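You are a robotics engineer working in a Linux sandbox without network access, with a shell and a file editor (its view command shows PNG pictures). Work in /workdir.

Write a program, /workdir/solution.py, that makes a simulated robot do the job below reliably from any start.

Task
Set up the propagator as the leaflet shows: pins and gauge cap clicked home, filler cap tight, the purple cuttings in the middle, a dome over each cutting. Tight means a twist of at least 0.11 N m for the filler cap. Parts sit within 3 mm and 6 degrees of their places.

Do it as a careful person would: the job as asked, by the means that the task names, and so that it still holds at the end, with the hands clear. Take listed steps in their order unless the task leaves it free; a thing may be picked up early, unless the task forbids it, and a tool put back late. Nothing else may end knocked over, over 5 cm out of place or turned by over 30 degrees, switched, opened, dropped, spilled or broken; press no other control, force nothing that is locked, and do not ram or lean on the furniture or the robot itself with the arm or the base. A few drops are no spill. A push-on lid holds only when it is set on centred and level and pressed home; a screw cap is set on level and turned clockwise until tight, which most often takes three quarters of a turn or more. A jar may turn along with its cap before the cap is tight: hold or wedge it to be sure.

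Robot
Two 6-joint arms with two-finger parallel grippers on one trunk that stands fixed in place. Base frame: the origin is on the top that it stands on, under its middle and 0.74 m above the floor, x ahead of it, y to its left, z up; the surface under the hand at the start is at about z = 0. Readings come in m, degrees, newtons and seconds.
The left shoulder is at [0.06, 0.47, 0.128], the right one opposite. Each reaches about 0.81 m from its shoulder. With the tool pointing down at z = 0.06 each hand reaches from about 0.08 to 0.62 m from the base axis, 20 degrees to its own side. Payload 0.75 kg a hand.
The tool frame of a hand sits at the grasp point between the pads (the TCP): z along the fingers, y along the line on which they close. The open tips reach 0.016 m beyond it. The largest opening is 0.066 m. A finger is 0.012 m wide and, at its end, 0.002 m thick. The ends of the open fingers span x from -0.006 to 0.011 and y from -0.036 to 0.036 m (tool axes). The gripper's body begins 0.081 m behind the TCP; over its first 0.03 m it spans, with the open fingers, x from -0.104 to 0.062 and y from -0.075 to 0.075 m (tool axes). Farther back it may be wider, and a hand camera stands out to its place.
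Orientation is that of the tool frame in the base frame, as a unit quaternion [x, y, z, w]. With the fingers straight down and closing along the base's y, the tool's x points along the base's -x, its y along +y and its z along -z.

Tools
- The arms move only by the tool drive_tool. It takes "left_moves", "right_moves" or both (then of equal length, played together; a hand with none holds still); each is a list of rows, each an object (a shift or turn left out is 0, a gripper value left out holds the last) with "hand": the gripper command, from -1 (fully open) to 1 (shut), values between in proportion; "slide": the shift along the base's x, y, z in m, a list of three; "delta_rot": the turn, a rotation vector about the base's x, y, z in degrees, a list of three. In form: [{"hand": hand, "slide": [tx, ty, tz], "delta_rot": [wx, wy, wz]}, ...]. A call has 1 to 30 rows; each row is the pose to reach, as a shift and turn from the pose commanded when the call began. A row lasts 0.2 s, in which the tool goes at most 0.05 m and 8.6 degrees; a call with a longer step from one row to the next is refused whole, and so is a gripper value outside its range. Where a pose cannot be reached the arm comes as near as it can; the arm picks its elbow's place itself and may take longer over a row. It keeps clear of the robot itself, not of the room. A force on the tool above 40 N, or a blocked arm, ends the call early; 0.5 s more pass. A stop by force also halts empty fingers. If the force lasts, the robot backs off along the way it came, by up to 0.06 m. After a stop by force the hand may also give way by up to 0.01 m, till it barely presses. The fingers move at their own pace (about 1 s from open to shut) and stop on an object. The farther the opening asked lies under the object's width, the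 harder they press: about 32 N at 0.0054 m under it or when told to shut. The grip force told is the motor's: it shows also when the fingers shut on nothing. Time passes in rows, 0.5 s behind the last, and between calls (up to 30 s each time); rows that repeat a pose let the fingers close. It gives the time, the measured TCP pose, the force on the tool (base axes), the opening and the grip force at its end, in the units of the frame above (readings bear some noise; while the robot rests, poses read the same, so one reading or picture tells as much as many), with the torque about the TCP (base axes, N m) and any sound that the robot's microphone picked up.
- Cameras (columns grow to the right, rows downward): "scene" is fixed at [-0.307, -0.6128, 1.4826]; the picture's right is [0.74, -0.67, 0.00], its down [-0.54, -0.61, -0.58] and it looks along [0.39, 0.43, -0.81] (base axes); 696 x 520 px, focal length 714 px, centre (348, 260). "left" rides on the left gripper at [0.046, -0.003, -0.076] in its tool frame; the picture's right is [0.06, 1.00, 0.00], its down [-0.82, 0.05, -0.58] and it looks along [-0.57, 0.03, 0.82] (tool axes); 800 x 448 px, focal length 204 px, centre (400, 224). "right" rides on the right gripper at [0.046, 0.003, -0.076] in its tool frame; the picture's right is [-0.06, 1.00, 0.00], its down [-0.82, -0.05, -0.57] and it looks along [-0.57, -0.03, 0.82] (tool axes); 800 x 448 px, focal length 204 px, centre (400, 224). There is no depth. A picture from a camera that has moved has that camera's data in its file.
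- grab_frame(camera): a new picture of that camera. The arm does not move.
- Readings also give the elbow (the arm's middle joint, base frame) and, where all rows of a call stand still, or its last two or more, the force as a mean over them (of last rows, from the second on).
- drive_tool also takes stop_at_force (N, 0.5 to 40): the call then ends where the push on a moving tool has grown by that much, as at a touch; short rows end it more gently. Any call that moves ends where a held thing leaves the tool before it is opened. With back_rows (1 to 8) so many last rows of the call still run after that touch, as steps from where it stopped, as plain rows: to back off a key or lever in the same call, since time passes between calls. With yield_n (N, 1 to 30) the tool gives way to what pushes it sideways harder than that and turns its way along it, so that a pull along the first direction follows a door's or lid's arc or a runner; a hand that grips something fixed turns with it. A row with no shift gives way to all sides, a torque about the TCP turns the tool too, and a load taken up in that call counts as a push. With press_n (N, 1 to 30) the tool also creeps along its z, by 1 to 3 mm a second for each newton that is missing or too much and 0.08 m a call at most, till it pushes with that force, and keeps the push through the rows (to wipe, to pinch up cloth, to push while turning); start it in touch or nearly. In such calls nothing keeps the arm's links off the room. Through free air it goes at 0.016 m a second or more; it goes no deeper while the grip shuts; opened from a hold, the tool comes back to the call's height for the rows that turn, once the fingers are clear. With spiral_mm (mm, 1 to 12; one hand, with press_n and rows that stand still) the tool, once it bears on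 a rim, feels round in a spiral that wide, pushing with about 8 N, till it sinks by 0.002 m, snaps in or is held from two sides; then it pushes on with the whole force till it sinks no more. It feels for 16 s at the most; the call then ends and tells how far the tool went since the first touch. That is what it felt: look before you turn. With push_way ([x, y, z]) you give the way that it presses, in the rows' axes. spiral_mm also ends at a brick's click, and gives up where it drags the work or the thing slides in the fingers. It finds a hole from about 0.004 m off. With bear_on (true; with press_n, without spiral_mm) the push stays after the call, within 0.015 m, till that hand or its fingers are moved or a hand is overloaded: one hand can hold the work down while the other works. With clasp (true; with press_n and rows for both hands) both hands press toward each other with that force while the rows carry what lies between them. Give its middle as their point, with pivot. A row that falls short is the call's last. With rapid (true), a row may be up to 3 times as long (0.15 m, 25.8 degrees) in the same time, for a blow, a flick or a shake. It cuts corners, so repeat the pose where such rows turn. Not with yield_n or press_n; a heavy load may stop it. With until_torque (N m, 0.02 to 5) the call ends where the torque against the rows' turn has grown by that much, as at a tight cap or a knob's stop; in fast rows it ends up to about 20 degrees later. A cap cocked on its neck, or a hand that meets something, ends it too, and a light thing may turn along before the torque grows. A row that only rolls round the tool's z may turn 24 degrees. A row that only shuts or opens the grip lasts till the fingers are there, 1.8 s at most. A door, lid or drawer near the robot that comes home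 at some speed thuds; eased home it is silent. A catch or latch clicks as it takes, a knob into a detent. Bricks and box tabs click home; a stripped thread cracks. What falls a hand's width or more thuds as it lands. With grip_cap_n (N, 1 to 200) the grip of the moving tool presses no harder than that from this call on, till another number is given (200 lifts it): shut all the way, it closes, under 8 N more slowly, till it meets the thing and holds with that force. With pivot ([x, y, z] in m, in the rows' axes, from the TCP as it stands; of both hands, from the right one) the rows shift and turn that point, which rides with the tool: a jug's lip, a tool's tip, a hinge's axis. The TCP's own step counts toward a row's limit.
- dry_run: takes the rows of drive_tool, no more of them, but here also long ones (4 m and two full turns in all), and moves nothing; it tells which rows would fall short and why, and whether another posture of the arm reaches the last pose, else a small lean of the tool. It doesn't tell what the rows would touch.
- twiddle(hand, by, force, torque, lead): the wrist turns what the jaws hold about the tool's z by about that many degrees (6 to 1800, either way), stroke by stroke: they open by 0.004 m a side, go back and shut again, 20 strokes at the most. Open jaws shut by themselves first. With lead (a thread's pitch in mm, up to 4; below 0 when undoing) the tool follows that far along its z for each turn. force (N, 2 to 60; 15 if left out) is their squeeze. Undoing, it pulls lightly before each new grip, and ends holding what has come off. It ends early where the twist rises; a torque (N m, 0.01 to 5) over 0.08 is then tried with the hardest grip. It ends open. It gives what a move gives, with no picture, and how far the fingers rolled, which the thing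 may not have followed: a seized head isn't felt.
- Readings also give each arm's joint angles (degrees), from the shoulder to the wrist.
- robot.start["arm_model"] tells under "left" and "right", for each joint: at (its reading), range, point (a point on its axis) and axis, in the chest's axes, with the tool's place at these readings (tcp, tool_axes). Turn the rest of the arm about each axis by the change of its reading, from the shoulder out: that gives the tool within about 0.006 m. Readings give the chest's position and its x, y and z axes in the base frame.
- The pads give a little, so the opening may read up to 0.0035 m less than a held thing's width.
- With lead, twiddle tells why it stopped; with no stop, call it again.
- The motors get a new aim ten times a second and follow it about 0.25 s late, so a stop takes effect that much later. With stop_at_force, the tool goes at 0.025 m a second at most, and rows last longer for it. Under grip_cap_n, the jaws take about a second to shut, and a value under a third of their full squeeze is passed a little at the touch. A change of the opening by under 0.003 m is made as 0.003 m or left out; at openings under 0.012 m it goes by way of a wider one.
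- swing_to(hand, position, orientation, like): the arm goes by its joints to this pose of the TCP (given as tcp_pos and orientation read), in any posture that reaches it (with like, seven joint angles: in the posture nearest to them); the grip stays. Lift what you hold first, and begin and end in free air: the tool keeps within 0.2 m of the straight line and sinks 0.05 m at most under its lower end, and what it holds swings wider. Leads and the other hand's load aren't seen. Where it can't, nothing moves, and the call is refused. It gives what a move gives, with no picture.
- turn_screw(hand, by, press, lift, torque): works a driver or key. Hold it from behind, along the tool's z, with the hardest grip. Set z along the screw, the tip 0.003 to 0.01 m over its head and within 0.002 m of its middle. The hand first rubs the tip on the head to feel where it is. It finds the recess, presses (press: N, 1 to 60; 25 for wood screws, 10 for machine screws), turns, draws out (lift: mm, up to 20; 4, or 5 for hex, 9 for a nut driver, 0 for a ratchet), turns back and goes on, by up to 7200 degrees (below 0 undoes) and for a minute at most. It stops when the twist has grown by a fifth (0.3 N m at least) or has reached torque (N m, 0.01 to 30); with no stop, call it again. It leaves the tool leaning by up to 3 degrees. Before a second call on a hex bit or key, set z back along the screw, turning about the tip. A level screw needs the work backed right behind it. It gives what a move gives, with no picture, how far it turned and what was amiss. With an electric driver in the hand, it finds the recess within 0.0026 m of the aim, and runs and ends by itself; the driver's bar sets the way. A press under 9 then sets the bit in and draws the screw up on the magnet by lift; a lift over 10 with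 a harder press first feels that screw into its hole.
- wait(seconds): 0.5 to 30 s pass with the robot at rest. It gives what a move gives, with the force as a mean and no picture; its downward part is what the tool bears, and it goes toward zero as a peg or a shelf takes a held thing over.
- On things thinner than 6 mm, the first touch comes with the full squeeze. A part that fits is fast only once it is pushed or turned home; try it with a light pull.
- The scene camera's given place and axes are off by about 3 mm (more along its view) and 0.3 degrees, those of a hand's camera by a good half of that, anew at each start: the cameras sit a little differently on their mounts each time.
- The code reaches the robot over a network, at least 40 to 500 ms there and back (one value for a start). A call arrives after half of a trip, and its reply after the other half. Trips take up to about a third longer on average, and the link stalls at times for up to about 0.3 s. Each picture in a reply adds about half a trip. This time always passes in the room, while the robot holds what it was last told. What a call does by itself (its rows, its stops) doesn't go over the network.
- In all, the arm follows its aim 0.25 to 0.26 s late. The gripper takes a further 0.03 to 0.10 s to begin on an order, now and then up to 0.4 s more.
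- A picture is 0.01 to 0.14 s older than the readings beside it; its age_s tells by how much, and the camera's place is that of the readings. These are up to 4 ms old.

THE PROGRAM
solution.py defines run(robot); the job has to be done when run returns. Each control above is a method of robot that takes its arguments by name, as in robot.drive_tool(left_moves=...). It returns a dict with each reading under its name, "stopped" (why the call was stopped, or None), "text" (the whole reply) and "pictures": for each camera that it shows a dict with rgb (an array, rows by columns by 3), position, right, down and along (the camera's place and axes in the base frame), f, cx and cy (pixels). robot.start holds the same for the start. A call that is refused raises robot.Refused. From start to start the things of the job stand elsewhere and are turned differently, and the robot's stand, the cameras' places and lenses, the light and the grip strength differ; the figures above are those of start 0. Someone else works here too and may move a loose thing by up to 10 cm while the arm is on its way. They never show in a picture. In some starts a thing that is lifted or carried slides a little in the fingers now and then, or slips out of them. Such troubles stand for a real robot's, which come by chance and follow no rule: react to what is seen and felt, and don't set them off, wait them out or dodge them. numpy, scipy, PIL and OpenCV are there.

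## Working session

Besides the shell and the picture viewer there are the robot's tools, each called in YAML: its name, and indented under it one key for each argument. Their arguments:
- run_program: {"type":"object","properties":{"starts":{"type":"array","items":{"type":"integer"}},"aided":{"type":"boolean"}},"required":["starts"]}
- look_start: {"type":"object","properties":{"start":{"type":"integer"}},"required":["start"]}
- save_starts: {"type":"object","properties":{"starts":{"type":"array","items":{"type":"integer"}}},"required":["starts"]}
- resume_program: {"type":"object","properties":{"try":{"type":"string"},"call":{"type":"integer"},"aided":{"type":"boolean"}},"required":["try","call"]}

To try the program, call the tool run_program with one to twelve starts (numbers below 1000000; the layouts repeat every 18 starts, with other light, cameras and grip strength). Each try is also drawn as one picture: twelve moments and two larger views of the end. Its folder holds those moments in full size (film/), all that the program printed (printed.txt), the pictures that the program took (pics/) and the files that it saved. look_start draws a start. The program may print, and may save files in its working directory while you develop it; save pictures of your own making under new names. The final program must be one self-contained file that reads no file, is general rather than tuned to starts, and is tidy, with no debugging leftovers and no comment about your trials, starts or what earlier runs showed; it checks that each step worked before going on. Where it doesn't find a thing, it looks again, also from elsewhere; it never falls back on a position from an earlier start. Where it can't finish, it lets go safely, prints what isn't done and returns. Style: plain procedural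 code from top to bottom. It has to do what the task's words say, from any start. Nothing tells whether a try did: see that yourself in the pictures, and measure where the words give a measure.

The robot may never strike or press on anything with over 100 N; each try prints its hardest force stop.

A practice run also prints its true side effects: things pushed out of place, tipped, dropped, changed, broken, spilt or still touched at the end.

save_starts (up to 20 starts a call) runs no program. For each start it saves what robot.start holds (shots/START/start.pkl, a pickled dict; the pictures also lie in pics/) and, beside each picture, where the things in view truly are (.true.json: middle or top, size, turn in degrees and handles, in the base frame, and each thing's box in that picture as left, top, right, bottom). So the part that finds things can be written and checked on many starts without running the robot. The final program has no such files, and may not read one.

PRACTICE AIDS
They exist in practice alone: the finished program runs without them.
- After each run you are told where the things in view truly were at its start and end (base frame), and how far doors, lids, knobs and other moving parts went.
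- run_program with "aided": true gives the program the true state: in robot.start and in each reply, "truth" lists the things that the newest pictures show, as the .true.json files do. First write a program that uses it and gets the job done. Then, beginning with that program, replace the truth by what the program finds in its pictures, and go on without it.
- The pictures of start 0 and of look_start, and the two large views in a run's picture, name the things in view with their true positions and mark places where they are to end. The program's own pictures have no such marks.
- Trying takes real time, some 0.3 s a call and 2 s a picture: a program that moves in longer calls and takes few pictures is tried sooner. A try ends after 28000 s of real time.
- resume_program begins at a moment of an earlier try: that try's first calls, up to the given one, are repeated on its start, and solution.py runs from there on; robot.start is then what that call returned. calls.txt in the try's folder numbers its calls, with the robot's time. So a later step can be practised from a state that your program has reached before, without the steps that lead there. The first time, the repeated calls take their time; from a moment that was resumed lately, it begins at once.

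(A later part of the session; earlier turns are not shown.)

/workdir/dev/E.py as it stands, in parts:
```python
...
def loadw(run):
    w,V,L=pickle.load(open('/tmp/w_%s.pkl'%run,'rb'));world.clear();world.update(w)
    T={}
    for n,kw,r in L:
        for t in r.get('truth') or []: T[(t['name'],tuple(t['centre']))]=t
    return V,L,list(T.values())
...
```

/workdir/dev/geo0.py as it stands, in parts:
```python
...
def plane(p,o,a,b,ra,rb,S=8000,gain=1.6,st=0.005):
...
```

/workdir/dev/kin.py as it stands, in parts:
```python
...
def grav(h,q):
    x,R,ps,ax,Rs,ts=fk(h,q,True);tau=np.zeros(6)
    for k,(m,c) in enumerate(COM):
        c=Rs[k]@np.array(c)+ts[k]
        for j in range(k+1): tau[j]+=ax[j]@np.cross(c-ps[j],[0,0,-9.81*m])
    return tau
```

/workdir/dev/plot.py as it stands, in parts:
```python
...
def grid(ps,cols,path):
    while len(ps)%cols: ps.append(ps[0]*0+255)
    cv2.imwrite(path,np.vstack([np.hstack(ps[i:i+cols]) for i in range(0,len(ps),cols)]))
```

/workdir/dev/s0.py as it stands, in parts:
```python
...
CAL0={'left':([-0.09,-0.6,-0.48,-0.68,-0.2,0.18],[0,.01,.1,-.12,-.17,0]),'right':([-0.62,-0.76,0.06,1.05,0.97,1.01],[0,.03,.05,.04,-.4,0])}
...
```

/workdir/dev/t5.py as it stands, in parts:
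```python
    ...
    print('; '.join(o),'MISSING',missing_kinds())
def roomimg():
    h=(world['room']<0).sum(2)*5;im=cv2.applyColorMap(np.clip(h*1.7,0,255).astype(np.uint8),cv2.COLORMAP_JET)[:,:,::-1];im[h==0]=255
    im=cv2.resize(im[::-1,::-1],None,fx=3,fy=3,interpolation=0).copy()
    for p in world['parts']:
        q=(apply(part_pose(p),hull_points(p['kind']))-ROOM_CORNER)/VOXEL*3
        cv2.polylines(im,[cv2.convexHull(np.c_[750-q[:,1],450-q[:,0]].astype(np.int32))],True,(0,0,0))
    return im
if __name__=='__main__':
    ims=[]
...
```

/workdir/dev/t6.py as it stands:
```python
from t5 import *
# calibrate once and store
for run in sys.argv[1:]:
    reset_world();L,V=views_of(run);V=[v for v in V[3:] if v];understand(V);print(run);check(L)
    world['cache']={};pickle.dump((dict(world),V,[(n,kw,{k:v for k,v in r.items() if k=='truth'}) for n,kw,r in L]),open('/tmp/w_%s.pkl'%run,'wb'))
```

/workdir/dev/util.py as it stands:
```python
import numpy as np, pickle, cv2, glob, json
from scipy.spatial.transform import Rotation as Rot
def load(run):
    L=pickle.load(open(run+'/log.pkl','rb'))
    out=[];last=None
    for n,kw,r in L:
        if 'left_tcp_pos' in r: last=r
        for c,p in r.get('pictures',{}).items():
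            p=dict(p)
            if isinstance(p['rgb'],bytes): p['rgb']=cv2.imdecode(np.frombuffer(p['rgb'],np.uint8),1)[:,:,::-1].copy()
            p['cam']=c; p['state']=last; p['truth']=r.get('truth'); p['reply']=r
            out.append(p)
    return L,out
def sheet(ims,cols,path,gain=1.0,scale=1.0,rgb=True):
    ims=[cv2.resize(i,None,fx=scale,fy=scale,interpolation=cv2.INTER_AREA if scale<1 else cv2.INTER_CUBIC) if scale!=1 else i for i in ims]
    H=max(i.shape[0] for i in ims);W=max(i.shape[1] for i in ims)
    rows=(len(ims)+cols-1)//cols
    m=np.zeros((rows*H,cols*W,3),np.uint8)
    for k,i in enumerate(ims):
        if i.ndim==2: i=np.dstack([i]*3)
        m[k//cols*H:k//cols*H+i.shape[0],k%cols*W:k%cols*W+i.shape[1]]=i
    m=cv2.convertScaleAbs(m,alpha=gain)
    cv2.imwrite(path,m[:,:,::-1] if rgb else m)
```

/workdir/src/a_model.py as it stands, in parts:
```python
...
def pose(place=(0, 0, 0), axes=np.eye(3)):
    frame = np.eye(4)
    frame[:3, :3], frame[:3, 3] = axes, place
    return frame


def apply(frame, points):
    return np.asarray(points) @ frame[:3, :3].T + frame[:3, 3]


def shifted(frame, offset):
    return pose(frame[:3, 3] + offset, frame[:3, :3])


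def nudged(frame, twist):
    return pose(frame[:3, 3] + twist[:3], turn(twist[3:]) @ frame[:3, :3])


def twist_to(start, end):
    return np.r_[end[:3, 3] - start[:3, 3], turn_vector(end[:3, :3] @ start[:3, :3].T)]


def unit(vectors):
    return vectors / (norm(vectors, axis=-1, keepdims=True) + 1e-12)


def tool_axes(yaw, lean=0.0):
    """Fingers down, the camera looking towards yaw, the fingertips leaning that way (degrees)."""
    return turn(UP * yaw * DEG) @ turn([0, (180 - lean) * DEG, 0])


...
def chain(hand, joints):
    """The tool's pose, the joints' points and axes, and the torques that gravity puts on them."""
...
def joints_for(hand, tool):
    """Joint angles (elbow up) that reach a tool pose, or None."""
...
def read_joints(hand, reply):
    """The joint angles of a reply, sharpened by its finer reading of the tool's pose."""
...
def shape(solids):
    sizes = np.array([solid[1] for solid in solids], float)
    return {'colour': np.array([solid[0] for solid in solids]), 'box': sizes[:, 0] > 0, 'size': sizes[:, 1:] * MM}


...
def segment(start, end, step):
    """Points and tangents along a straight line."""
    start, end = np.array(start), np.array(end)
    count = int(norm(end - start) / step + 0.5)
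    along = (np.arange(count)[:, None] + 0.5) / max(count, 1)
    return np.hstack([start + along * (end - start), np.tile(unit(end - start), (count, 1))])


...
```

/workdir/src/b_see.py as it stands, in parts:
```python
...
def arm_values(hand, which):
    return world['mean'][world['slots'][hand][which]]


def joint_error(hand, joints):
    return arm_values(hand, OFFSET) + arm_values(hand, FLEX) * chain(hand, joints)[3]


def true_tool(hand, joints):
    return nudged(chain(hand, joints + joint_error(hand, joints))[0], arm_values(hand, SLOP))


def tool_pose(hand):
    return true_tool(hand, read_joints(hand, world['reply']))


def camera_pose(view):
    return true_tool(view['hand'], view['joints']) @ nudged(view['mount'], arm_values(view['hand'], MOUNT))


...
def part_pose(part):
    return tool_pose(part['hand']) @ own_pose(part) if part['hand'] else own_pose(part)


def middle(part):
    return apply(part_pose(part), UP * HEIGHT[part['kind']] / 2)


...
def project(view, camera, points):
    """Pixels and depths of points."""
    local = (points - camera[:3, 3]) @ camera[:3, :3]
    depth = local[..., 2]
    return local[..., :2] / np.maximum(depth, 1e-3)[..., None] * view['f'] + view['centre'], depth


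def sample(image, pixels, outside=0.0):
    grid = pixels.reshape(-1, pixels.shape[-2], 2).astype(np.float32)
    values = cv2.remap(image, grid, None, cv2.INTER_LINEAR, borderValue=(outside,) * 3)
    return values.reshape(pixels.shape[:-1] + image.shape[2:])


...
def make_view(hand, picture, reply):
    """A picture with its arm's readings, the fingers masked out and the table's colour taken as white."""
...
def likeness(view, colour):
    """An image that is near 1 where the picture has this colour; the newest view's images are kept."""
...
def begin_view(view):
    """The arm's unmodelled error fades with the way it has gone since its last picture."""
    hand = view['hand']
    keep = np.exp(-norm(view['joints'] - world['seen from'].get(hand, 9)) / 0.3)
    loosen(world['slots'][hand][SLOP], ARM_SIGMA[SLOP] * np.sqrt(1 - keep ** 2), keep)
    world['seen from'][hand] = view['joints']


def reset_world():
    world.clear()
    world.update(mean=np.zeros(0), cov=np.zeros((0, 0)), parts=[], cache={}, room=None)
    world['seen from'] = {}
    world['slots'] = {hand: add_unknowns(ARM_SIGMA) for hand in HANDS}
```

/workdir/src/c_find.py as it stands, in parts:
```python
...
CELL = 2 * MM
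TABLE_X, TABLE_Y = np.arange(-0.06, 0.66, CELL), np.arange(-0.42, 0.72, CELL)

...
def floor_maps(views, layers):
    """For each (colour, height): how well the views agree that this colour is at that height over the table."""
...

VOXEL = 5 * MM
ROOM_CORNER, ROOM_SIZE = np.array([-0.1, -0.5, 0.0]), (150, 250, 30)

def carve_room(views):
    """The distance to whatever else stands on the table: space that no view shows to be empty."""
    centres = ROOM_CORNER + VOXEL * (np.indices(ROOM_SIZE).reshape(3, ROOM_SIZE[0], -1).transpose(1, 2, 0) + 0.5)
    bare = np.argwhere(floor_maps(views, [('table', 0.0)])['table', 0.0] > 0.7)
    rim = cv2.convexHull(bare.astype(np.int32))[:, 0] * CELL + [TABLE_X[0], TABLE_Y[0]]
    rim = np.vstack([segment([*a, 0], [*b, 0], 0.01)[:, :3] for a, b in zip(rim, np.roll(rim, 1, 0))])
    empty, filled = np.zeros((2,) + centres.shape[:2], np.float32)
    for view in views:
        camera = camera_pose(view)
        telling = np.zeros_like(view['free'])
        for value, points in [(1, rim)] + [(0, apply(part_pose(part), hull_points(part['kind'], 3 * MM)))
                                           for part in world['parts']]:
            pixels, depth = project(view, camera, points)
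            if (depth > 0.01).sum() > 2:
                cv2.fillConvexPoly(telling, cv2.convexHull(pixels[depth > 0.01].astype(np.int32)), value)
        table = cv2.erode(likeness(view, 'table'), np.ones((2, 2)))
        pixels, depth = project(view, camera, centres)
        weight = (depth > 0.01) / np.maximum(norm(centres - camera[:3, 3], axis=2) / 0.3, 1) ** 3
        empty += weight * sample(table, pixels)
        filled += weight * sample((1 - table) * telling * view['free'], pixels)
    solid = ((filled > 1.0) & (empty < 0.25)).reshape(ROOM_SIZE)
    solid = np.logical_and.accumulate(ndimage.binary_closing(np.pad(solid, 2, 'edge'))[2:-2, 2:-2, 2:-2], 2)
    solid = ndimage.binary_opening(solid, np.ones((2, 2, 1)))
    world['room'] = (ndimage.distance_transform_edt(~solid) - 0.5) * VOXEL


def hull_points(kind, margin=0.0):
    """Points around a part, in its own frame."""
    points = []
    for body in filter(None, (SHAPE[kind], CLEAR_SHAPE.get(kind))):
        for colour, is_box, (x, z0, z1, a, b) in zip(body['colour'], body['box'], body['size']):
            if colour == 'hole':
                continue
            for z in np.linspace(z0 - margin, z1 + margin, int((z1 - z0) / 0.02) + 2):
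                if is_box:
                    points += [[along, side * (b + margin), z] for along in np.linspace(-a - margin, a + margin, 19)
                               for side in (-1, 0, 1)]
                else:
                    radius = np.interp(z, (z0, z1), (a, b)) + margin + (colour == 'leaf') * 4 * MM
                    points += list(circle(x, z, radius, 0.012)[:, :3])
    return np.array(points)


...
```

View /workdir/v/a.png

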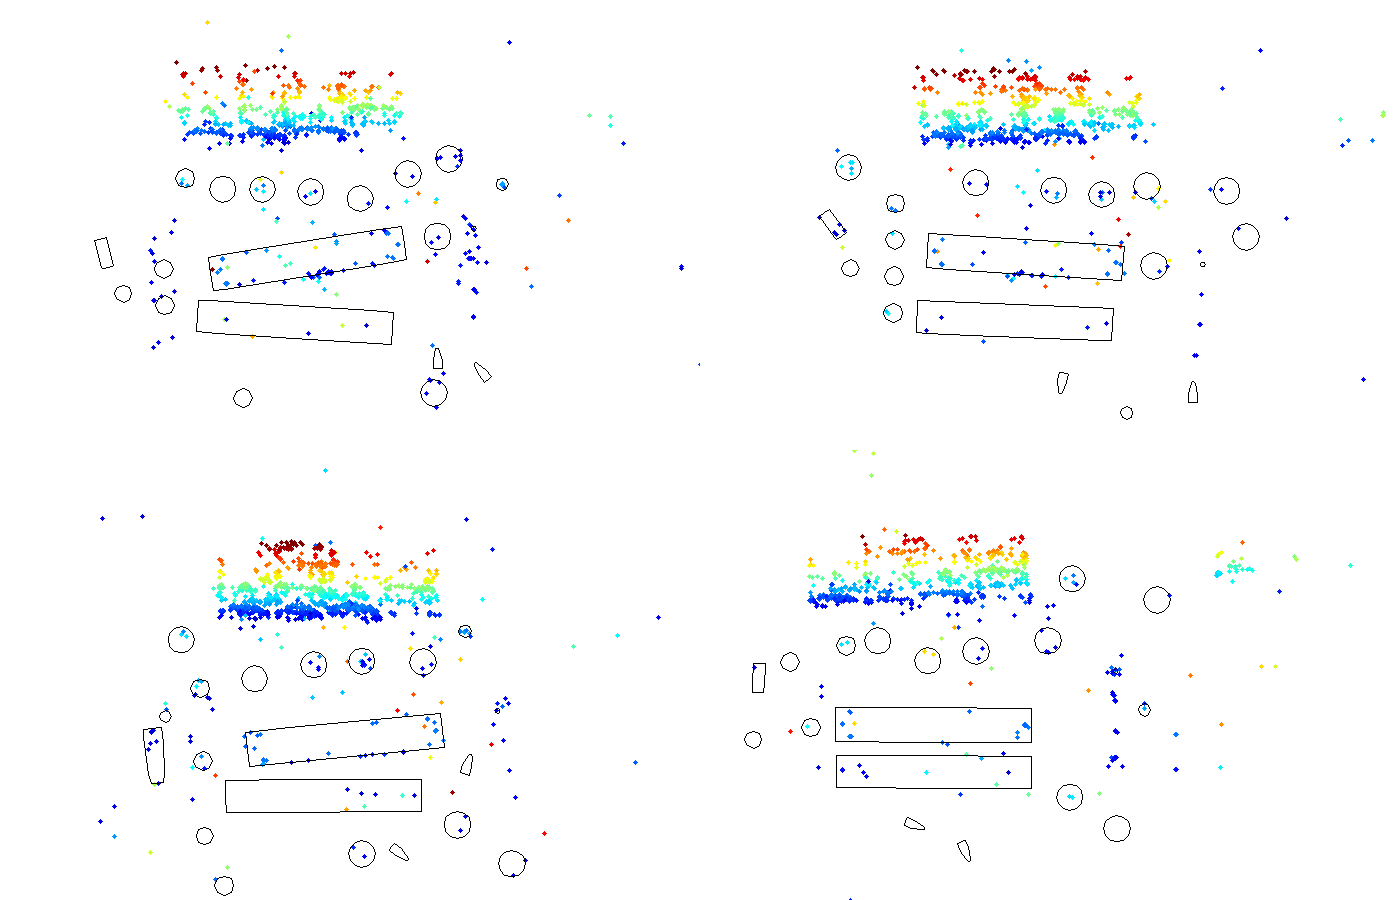

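```bash
cd /workdir
python - <<'E'
p='src/c_find.py';s=open(p).read()
s=s.replace("TABLE_X, TABLE_Y = np.arange(-0.06, 0.66, CELL), np.arange(-0.42, 0.72, CELL)","TABLE_X, TABLE_Y = CELL * np.arange(-48, 372), CELL * np.arange(-240, 378)")
a=s.index("VOXEL = 5 * MM");b=s.index("def hull_points")
s=s[:a]+'''VOXEL = 3 * CELL
LEAFLET_SLOPE, LEAFLET_HEIGHT = np.tan(60 * DEG), 0.29


def carved_heights(views):
    """The heights of whatever else stands on the table: space that no view shows to be empty."""
    centres = np.stack(np.meshgrid(TABLE_X[1::3], TABLE_Y[1::3], np.arange(VOXEL / 2, 0.14, VOXEL), indexing='ij'), -1)
    bare = np.argwhere(floor_maps(views, [('table', 0.0)])['table', 0.0] > 0.7)
    rim = cv2.convexHull(bare.astype(np.int32))[:, 0] * CELL + [TABLE_X[0], TABLE_Y[0]]
    rim = np.vstack([segment([*a, 0], [*b, 0], 0.01)[:, :3] for a, b in zip(rim, np.roll(rim, 1, 0))])
    empty, filled = np.zeros((2,) + centres.shape[:3], np.float32)
    for view in views:
        camera = camera_pose(view)
        telling = np.zeros_like(view['free'])
        for value, points in [(1, rim)] + [(0, apply(part_pose(part), hull_points(part['kind'], 3 * MM)))
                                           for part in world['parts']]:
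            pixels, depth = project(view, camera, points)
            if (depth > 0.01).sum() > 2:
                cv2.fillConvexPoly(telling, cv2.convexHull(pixels[depth > 0.01].astype(np.int32)), value)
        table = cv2.erode(likeness(view, 'table'), np.ones((2, 2)))
        pixels, depth = project(view, camera, centres)
        pixels = pixels.reshape(len(pixels), -1, 2)
        weight = (depth > 0.01) / np.maximum(norm(centres - camera[:3, 3], axis=3) / 0.3, 1) ** 3
        empty += weight * sample(table, pixels).reshape(weight.shape)
        filled += weight * sample((1 - table) * telling * view['free'], pixels).reshape(weight.shape)
    solid = (filled > 1.0) & (empty < 0.25)
    solid = np.logical_and.accumulate(ndimage.binary_closing(np.pad(solid, 2, 'edge'))[2:-2, 2:-2, 2:-2], 2)
    return np.kron(ndimage.binary_opening(solid, np.ones((2, 2, 1))).sum(2) * VOXEL, np.ones((3, 3)))


def printed_points(views):
    """Places of marks that two views both show."""
    seen, points = [], [np.zeros((0, 3))]
    for view in views:
        grey = np.clip((view['rgb'] / view['white']).mean(2) * 200, 0, 255).astype(np.uint8)
        keys, marks = cv2.SIFT_create(1500, contrastThreshold=0.02).detectAndCompute(grey, view['free'])
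        if not keys:
            continue
        camera, spots = camera_pose(view), (np.array([key.pt for key in keys]) - view['centre']) / view['f']
        eye, rays = camera[:3, 3], unit(np.column_stack([spots, np.ones(len(spots))])) @ camera[:3, :3].T
        for other_eye, other_rays, other_marks in seen:
            if 0.05 < norm(other_eye - eye) < 0.35:
                pairs = cv2.BFMatcher(crossCheck=True).match(marks, other_marks)
                pairs = np.array([(p.queryIdx, p.trainIdx) for p in pairs if p.distance < 250], int).reshape(-1, 2)
                first, second = rays[pairs[:, 0]], other_rays[pairs[:, 1]]
                normal = np.cross(first, second)
                sine = np.maximum(norm(normal, axis=1), 1e-6)
                reach = (np.cross(other_eye - eye, second) * normal).sum(1) / sine ** 2
                meet = (abs(normal @ (other_eye - eye)) < 1.5 * MM * sine) & (reach > 0.1) & (sine > 0.17)
                points.append(eye + first[meet] * reach[meet, None])
        seen.append((eye, rays, marks))
    return np.vstack(points)


def leaflet_heights(views):
    """The leaflets are as white as the table, so they are found by their print: many marks in one leaning plane."""
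    points = printed_points(views)
    points = points[(points[:, 0] > 0.45) & (points[:, 2] > 0.02) & (points[:, 2] < LEAFLET_HEIGHT)]
    for part in world['parts']:
        points = points[norm(points[:, :2] - middle(part)[:2], axis=1) > 0.035]
    feet, sides = points[:, 0] - points[:, 2] / LEAFLET_SLOPE, points[:, 1]
    heights = np.zeros((len(TABLE_X), len(TABLE_Y)))
    for foot, side in zip(feet, sides):
        beside = abs(sides - side) < 0.04
        if (beside & (abs(feet - foot) < 2.5 * MM)).sum() > max(6, 0.25 * beside.sum()):
            strip = abs(TABLE_Y - side) < 0.035
            slope = np.clip((TABLE_X[:, None] - foot) * LEAFLET_SLOPE, 0, LEAFLET_HEIGHT)
            heights[:, strip] = np.maximum(heights[:, strip], slope)
    return heights


'''+s[b:]
s=s.replace("    carve_room(views)\n","    world['room'] = np.maximum(carved_heights(views), leaflet_heights(views))\n")
open(p,'w').write(s)
p='dev/t5.py';s=open(p).read()
a=s.index("def roomimg");b=s.index("if __name__")
s=s[:a]+'''def roomimg(h=None):
    h=(world['room'] if h is None else h)*1e3;im=cv2.applyColorMap(np.clip(h*1.5,0,255).astype(np.uint8),cv2.COLORMAP_JET)[:,:,::-1];im[h==0]=255
    im=im[::-1,::-1].copy()
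    for p in world['parts']:
        if p['hand']: continue
        q=apply(part_pose(p),hull_points(p['kind']))
        cv2.polylines(im,[cv2.convexHull(np.c_[(TABLE_Y[-1]-q[:,1])/CELL,(TABLE_X[-1]-q[:,0])/CELL].astype(np.int32))],True,(0,0,0))
    return im
'''+s[b:]
open(p,'w').write(s)
E
cat > src/d_move.py <<'E'


# ---------------------------------------------------------------- moving

REACH = 0.597


class Setback(Exception):
    """A step did not work out."""


def call(name, **arguments):
    reply = getattr(world['robot'], name)(**arguments)
    if 'left_tcp_pos' in reply:
        world['reply'] = reply
    return reply


def look(hand):
    reply = call('wait', seconds=0.5)
    view = make_view(hand, call('grab_frame', camera=hand)['pictures'][hand], reply)
    begin_view(view)
    return view


def grip(hand, width, force=200):
    """Open or shut the fingers, and return their opening."""
    rows = [{'hand': float(np.clip(1 - 2 * width / MAX_OPENING, -1, 1))}] * 3
    return call('drive_tool', grip_cap_n=force, **{hand + '_moves': rows})[hand + '_width']


def softness(hand, joints):
    """How far the soft joints sag from their aim, and how far friction holds them back to either side of that."""
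    load = chain(hand, joints)[3]
    return (np.array([0, 0.16 + 0.172 * load[1], 0.1 * load[2], 0.7 * load[3], 0.7 * load[4], 0]) * DEG,
            np.array([0.12, 0.4 + 0.109 * abs(load[1]), 0.3, 0.14, 0.22, 0.15]) * DEG)


def joints_at(hand, tool):
    """The joint readings at which the tool truly has this pose, or None."""
    joints = joints_for(hand, nudged(tool, -arm_values(hand, SLOP)))
    return None if joints is None else joints - joint_error(hand, joints)


def lose_aim(hand):
    """After a call that moved the aim by itself, the aim is known only roughly."""
    joints = read_joints(hand, world['reply'])
    world['arms'][hand].update(aim=chain(hand, joints - softness(hand, joints)[0])[0], bias=np.zeros(6), sure=False)


def regain_aim(hand):
    """In free air: give the arm an aim that is known exactly."""
    arm = world['arms'][hand]
    if not arm['sure']:
        lose_aim(hand)
        try:
            call('swing_to', hand=hand, position=arm['aim'][:3, 3].tolist(),
                 orientation=Rotation.from_matrix(arm['aim'][:3, :3]).as_quat().tolist())
            arm['sure'] = True
        except world['robot'].Refused:
            pass


def rows_for(hand, aims):
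    moves = [twist_to(world['arms'][hand]['aim'], aim) for aim in aims]
    return {hand + '_moves': [{'slide': move[:3].tolist(), 'delta_rot': (move[3:] / DEG).tolist()} for move in moves]}


def paced(hand, leg, step):
    """One set of joint angles for each row along a leg, slowing down at its end."""
    tools = [chain(hand, joints)[0] for joints in leg]
    moves = np.array([twist_to(a, b) for a, b in zip(tools, tools[1:])])
    rows = np.cumsum(np.r_[0, np.maximum(norm(moves[:, :3], axis=1) / step, norm(moves[:, 3:], axis=1) / 0.12) + 1e-6])
    count = int(rows[-1]) + 1
    times = np.r_[np.arange(1, count), count - 0.45, count - 0.12, count] if count > 1 else np.ones(1)
    return np.column_stack([np.interp(times / count * rows[-1], rows, angles) for angles in np.transpose(leg)])


def follow(hand, legs, step=0.03, free=True):
    """Drive along legs of joint readings, aiming beyond them by the joints' sag and friction."""
    arm, last, way = world['arms'][hand], read_joints(hand, world['reply']), np.zeros(6)
    aims = [arm['aim']]
    for joints in np.vstack([paced(hand, leg, step) for leg in legs if len(leg) > 1]):
        way, last = np.clip(way + (joints - last) / (0.1 * DEG), -1, 1), joints
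        sag, friction = softness(hand, joints)
        start = aims[-1]
        move = twist_to(start, chain(hand, joints - sag + friction * way - arm['bias'])[0])
        count = int(max(norm(move[:3]) / 0.045, norm(move[3:]) / 0.14)) + 1
        aims += [nudged(start, move * (k + 1) / count) for k in range(count)]
    aims = aims[1:] + aims[-1:]
    for first in range(0, len(aims), 30):
        stopped = call('drive_tool', **rows_for(hand, aims[first:first + 30]))['stopped']
        arm['aim'] = aims[first:first + 30][-1]
        if stopped:
            lose_aim(hand)
            raise Setback(f'the {hand} arm was stopped: {stopped}')
    if free:
        arm['bias'] += 0.4 * np.clip(read_joints(hand, world['reply']) - last, -0.01, 0.01)


def within_reach(hand, tool):
    """The pose, drawn level towards the shoulder as far as the arm needs."""
    wrist = tool[:3, 3] - HAND_LENGTH * tool[:3, 2] - SHOULDER[hand]
    span = np.sqrt(max(REACH ** 2 - wrist[2] ** 2, 0))
    return shifted(tool, wrist * [1, 1, 0] * min(0, span / norm(wrist[:2]) - 1))


def straight(hand, start, end):
    """A leg of joint readings that takes the tool along a straight line."""
    move = twist_to(start, end)
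    shares = np.linspace(0, 1, int(norm(move[:3]) / 0.01 + norm(move[3:]) / 0.1) + 2)
    leg = [joints_at(hand, within_reach(hand, nudged(start, move * share))) for share in shares]
    if any(joints is None for joints in leg):
        raise Setback(f'the {hand} arm cannot reach its way')
    return np.unwrap(leg, axis=0)


def move(hand, tool, step=0.015, free=True):
    """Go straight to a pose, and return what is left of the way."""
    follow(hand, [straight(hand, tool_pose(hand), tool)], step, free)
    return tool[:3, 3] - tool_pose(hand)[:3, 3]


def settle(hand, tool, within=1 * MM, tries=4):
    for _ in range(tries):
        if norm(move(hand, tool) * [1, 1, 0.6]) < within:
            break


def rise(hand, by, step=0.015):
    move(hand, shifted(tool_pose(hand), UP * by), step)
E
cat > dev/shim.py <<'E'


# ======== dev shim
import pickle, time, traceback, os
LOG=[];OUT=[]
def say(*a): OUT.append(' '.join(str(np.round(x,2)) if isinstance(x,(np.ndarray,float)) else str(x) for x in a))
np.set_printoptions(suppress=True,linewidth=200)
_call=call
def call(name,**kw):
    r=_call(name,**kw)
    rr={k:v for k,v in r.items() if k!='pictures'}
    LOG.append((name,kw,rr))
    extra=[l for l in r['text'].split('\n') if l and not l.startswith(('time','left_','right_','chest','left joints','right joints','taken','every row is in'))]
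    if extra: say('   [%d %s]'%(CALL0+len(LOG)-1,name),' | '.join(extra)[:330])
    return r
CALL0=0
VIEWS=[]
def snapshot(): return pickle.dumps({k:v for k,v in world.items() if k not in('robot','cache','room','reply','views','maps')})
_look=look
def look(hand):
    v=_look(hand);close_view();v['n']=len(VIEWS);VIEWS.append([v,None,CALL0+len(LOG)-1]);return v
def close_view(): pass
_match=match
QUIET=[0]
def match(view,part=None,*a,**k):
    s=_match(view,part,*a,**k)
    if not QUIET[0] and 'n' in view and view['n']<len(VIEWS) and VIEWS[view['n']][0] is view: VIEWS[view['n']][1]=snapshot()
    return s
def quiet(name):
    f=globals()[name]
    def g(*a,**k):
        QUIET[0]+=1;t=time.process_time()
        try: return f(*a,**k)
        finally: QUIET[0]-=1;say('cpu',name,time.process_time()-t) if not QUIET[0] else 0
    globals()[name]=g
for n in ('understand','find_parts'): quiet(n)
def checkpoint(tag):
    n=CALL0+len(LOG)-1;say('CHECKPOINT',tag,n)
    w={k:v for k,v in world.items() if k not in('robot','cache','reply','views','maps')};w['room']=None if w['room'] is None else (w['room']*1e3).astype(np.int16)
    CPS[n]=pickle.dumps(w)
CPS={}
def dump():
    vs=[(dict(v,rgb=cv2.imencode('.jpg',v['rgb'][:,:,::-1],[1,98,cv2.IMWRITE_JPEG_SAMPLING_FACTOR,cv2.IMWRITE_JPEG_SAMPLING_FACTOR_444])[1],free=cv2.imencode('.png',v['free'])[1]),s,n) for v,s,n in VIEWS]
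    pickle.dump(dict(log=LOG,views=vs,cps=CPS),open('dev.pkl','wb'));open('out.txt','w').write('\n'.join(OUT)+'\n')
E
cat > dev/expC.py <<'E'
def run(robot):
    reset_world();world.update(robot=robot,reply=robot.start,arms={h:{'sure':False} for h in HANDS});LOG.append(('start',{},{}))
    def goto(h,x,y,z,a,b,R=None):
        T=pose((x,y,z),tool_axes(a,b) if R is None else R)
        follow(h,[np.linspace(read_joints(h,world['reply']),joints_at(h,T),12)]);say(h,(tool_pose(h)[:3,3]-T[:3,3])*1e3)
    try:
        for h in HANDS: regain_aim(h)
        goto('right',.3,-.2,.25,90,0)
        goto('right',.3,-.12,.26,90,40)
        for a in (0,-45,-90,-135,90):
            goto('left',.3,.16,.2,a,0);v=look('right');VIEWS[-1][0]['other']=chain('left',read_joints('left',world['reply']))[0]
        grip('left',.03);goto('left',.3,.16,.2,0,0);v=look('right');VIEWS[-1][0]['other']=chain('left',read_joints('left',world['reply']))[0]
    except Exception: say(traceback.format_exc());print(traceback.format_exc()[-500:])
    dump()
E
cat src/[a-d]_*.py dev/shim.py dev/expC.py > solution.py
cd dev; python - <<'E'
from E import *
exec(open('kin.py').read())
q=np.array([.3,.2,1.3,.4,1.2,.5]);print(grav('left',q),chain('left',q)[3])
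E
```

```text
[ 0.    6.13  3.96 -0.21  0.36  0.05] [ 0.    6.13  3.96 -0.21  0.36  0.05]
```

run_program:
  starts: [0]

```text
start 0: the program ran to its end; ended at 45 s after 24 calls; force stops 0; side effects: none; picture: runs/011_start0/film.png
truly, at the start (base frame, m): propagator trough middle [0.347, 0.169, 0.03], turned -81.0 degrees; propagator deck middle [0.232, 0.192, 0.013], turned -93.0 degrees; wick pot middle [0.104, -0.061, 0.02], turned 175.0 degrees; green cutting middle [0.261, 0.43, 0.055], turned 91.0 degrees; plant dome middle [0.473, 0.252, 0.046], turned 100.0 degrees; wick pot middle [0.529, -0.087, 0.02], turned -14.0 degrees; purple cutting middle [0.093, 0.285, 0.05], turned 18.0 degrees; plant dome middle [0.473, 0.324, 0.046], turned 101.0 degrees; wick pot middle [0.389, -0.066, 0.02], turned 69.0 degrees; purple cutting middle [0.327, 0.431, 0.055], turned -109.0 degrees; plant dome middle [0.468, 0.164, 0.046], turned 0.0 degrees; wick pot middle [0.502, -0.012, 0.02], turned 94.0 degrees; green cutting middle [0.491, 0.393, 0.05], turned -45.0 degrees; plant dome middle [0.457, 0.074, 0.046], turned -59.0 degrees; gauge tube middle [0.483, -0.184, 0.036], turned 71.0 degrees; gauge float middle [0.403, -0.132, 0.048], turned 90.0 degrees
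truly, at the end (base frame, m): propagator trough middle [0.347, 0.169, 0.03], turned -81.0 degrees; propagator deck middle [0.232, 0.192, 0.013], turned -93.0 degrees; wick pot middle [0.104, -0.061, 0.02], turned 175.0 degrees; green cutting middle [0.261, 0.43, 0.055], turned 91.0 degrees; plant dome middle [0.473, 0.252, 0.046], turned 100.0 degrees; wick pot middle [0.529, -0.087, 0.02], turned -14.0 degrees; purple cutting middle [0.093, 0.285, 0.05], turned 18.0 degrees; plant dome middle [0.473, 0.324, 0.046], turned 101.0 degrees; wick pot middle [0.389, -0.066, 0.02], turned 69.0 degrees; purple cutting middle [0.327, 0.431, 0.055], turned -109.0 degrees; plant dome middle [0.468, 0.164, 0.046], turned 0.0 degrees; wick pot middle [0.502, -0.012, 0.02], turned 94.0 degrees; green cutting middle [0.491, 0.393, 0.05], turned -45.0 degrees; plant dome middle [0.457, 0.074, 0.046], turned -59.0 degrees; gauge tube middle [0.483, -0.184, 0.036], turned 71.0 degrees; gauge float middle [0.403, -0.132, 0.048], turned 90.0 degrees
```

```bash
cd /workdir/dev; cat >> E.py <<'E'
def loaddev(run):
    D=pickle.load(open(glob.glob('/workdir/runs/%s*/dev.pkl'%run)[0],'rb'))
    for v,s,n in D['views']: v['rgb']=cv2.imdecode(v['rgb'],1)[:,:,::-1].copy();v['free']=cv2.imdecode(v['free'],0)
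    return D
def restore(s):
    world.clear();world.update(pickle.loads(s));world['cache']={}
    if world.get('room') is not None: world['room']=world['room']*1e-3
E
cat ../runs/011_start0/out.txt; python - <<'E'
from E import *
D=loaddev('011');reset_world()
from s0 import CAL0
for h in HANDS: world['mean'][world['slots'][h][OFFSET]]=np.array(CAL0[h][0])*DEG
ims=[]
for v,s,n in D['views']:
    im=(255*np.clip(v['rgb']/v['white']*.9,0,1)**.55).astype(np.uint8);S=3;im=cv2.resize(im,None,fx=S,fy=S,interpolation=cv2.INTER_CUBIC)
    T=true_tool('left',joints_for('left',v['other']));C=camera_pose(v)
    for (x0,x1,y,z0,z1),col in (((-104,62,75,-81,-111),(255,0,0)),):
        P=np.array([[x,s*y,z] for x in(x0,x1) for s in(-1,1) for z in(z0,z1)])*MM;u=(project(v,C,apply(T,P))[0]+.5)*S
        for i in range(8):
            for b in(1,2,4):
                if not i&b: cv2.line(im,tuple(u[i].astype(int)),tuple(u[i|b].astype(int)),col,1)
    c=((project(v,C,apply(T,[[-.01,0,-.09]]))[0][0])*S).astype(int);ims.append(cv2.getRectSubPix(im,(520,480),tuple(map(float,c))))
sheet(ims,3,'../v/a.png')
E
```

```text
right [-0.3   0.32  0.4 ]
right [1.03 0.17 0.21]
left [ 1.58  0.91 -0.78]
left [-0.89 -0.37  1.21]
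left [ 0.15 -0.1  -1.65]
left [-0.1  -0.32  0.26]
left [-0.05  0.17 -0.91]
left [-0.24 -0.41  0.72]
```

View /workdir/v/a.png

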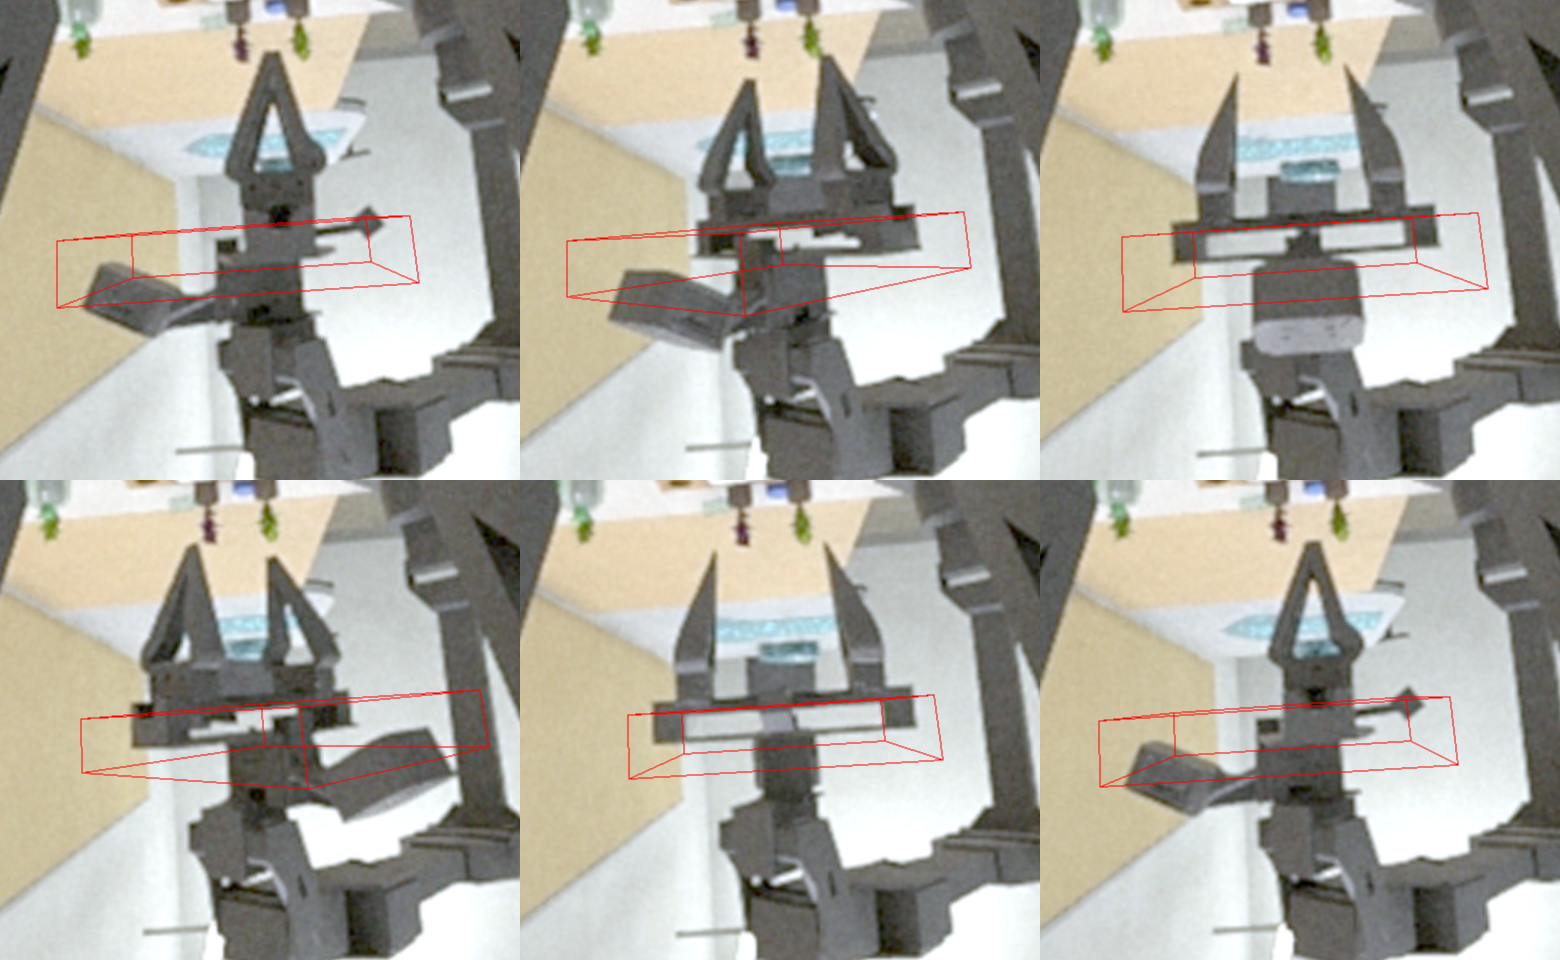

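```bash
cd /workdir/dev; export OPENBLAS_NUM_THREADS=1; cat > t8.py <<'E'
from E import *
V,L,T=loadw('010_start15');world['mean'][:48]=0
ref={v['hand']:v for v in V}
X,Y=np.meshgrid(np.arange(.02,.6,.015),np.arange(-.32,.66,.015),indexing='ij');ok=(np.hypot(X-.06,Y-.47)>.125)&(np.hypot(X,Y)>.07)&~((X>.53)&(Y>.05)&(Y<.4))&~((X<.12)&(Y>.5))
G=np.c_[X[ok],Y[ok],np.full(ok.sum(),.04)]
def cover(h,p):
    T=pose(p[:3],tool_axes(*p[3:]));q=joints_for(h,T)
    if q is None or (q<JOINT_RANGE[0]+.15).any() or (q>JOINT_RANGE[1]-.15).any() or q[4]<.4 or q[2]<.7 or abs(q[3])>1.2: return None
    v=ref[h];C=T@v['mount'];u,d=project(v,C,G);free=cv2.erode(v['free'],np.ones((31,31)),borderValue=0)
    return (d>.02)*sample(free,u)*np.minimum(1,(.26/norm(G-C[:3,3],axis=1))**3)
S={'right':[(.25,.0,.22,90,15),(.3,-.05,.2,45,20),(.27,-.05,.24,0,0),(.15,-.14,.22,0,-10),(.18,-.2,.2,120,0),(.33,-.25,.2,90,0),(.38,-.14,.2,0,0),(.46,-.2,.2,0,15),(.42,-.08,.2,70,15)],
'left':[(.27,.2,.2,0,0),(.16,.2,.22,0,-10),(.2,.17,.2,-90,0),(.32,.1,.17,-60,15),(.38,.2,.22,0,0),(.46,.22,.2,0,15),(.36,.3,.2,-100,0),(.26,.33,.17,-140,-10),(.3,.45,.22,-90,0),(.28,.52,.22,0,0),(.43,.5,.22,0,0),(.35,.5,.2,80,0)]}
tot=sum(c for h in S for p in S[h] if (c:=cover(h,p)) is not None);print([(h,p) for h in S for p in S[h] if cover(h,p) is None])
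C=[(h,(x,y,.17,a,b),c) for h in HANDS for x in np.arange(.1,.51,.04) for y in np.arange(-.3,.65,.05) for a in range(-180,180,30) for b in (0,) if np.hypot(x-.06,abs(y)-.47)>.2 and np.hypot(x,y)>.19 and (c:=cover(h,(x,y,.17,a,b))) is not None]
for k in range(7):
    h,p,c=min(C,key=lambda e:np.exp(-1.2*(tot+e[2])).sum());tot=tot+c;print(h,np.array(p),np.exp(-1.2*tot).sum(),np.percentile(tot,[0,1,5,20,50]))
E
python t8.py
```

```text
[]
left [  0.38   0.6    0.17 -90.     0.  ] 126.68739899437517 [0.09 0.73 1.26 2.03 3.13]
left [  0.26   0.6    0.17 -90.     0.  ] 105.5497883354933 [0.12 0.77 1.41 2.2  3.3 ]
right [ 0.1  -0.25  0.17 90.    0.  ] 86.54440786354286 [0.12 0.87 1.55 2.48 3.54]
right [   0.5    -0.2     0.17 -180.      0.  ] 71.9401205764451 [0.21 1.02 1.61 2.68 3.8 ]
left [0.1  0.2  0.17 0.   0.  ] 57.86772564477867 [0.21 1.34 1.84 2.79 3.98]
left [  0.5    0.6    0.17 -90.     0.  ] 46.18354671850681 [0.21 1.38 2.03 2.97 4.1 ]
right [ 0.14 -0.2   0.17 60.    0.  ] 38.50333746841658 [0.65 1.51 2.13 3.17 4.36]
```

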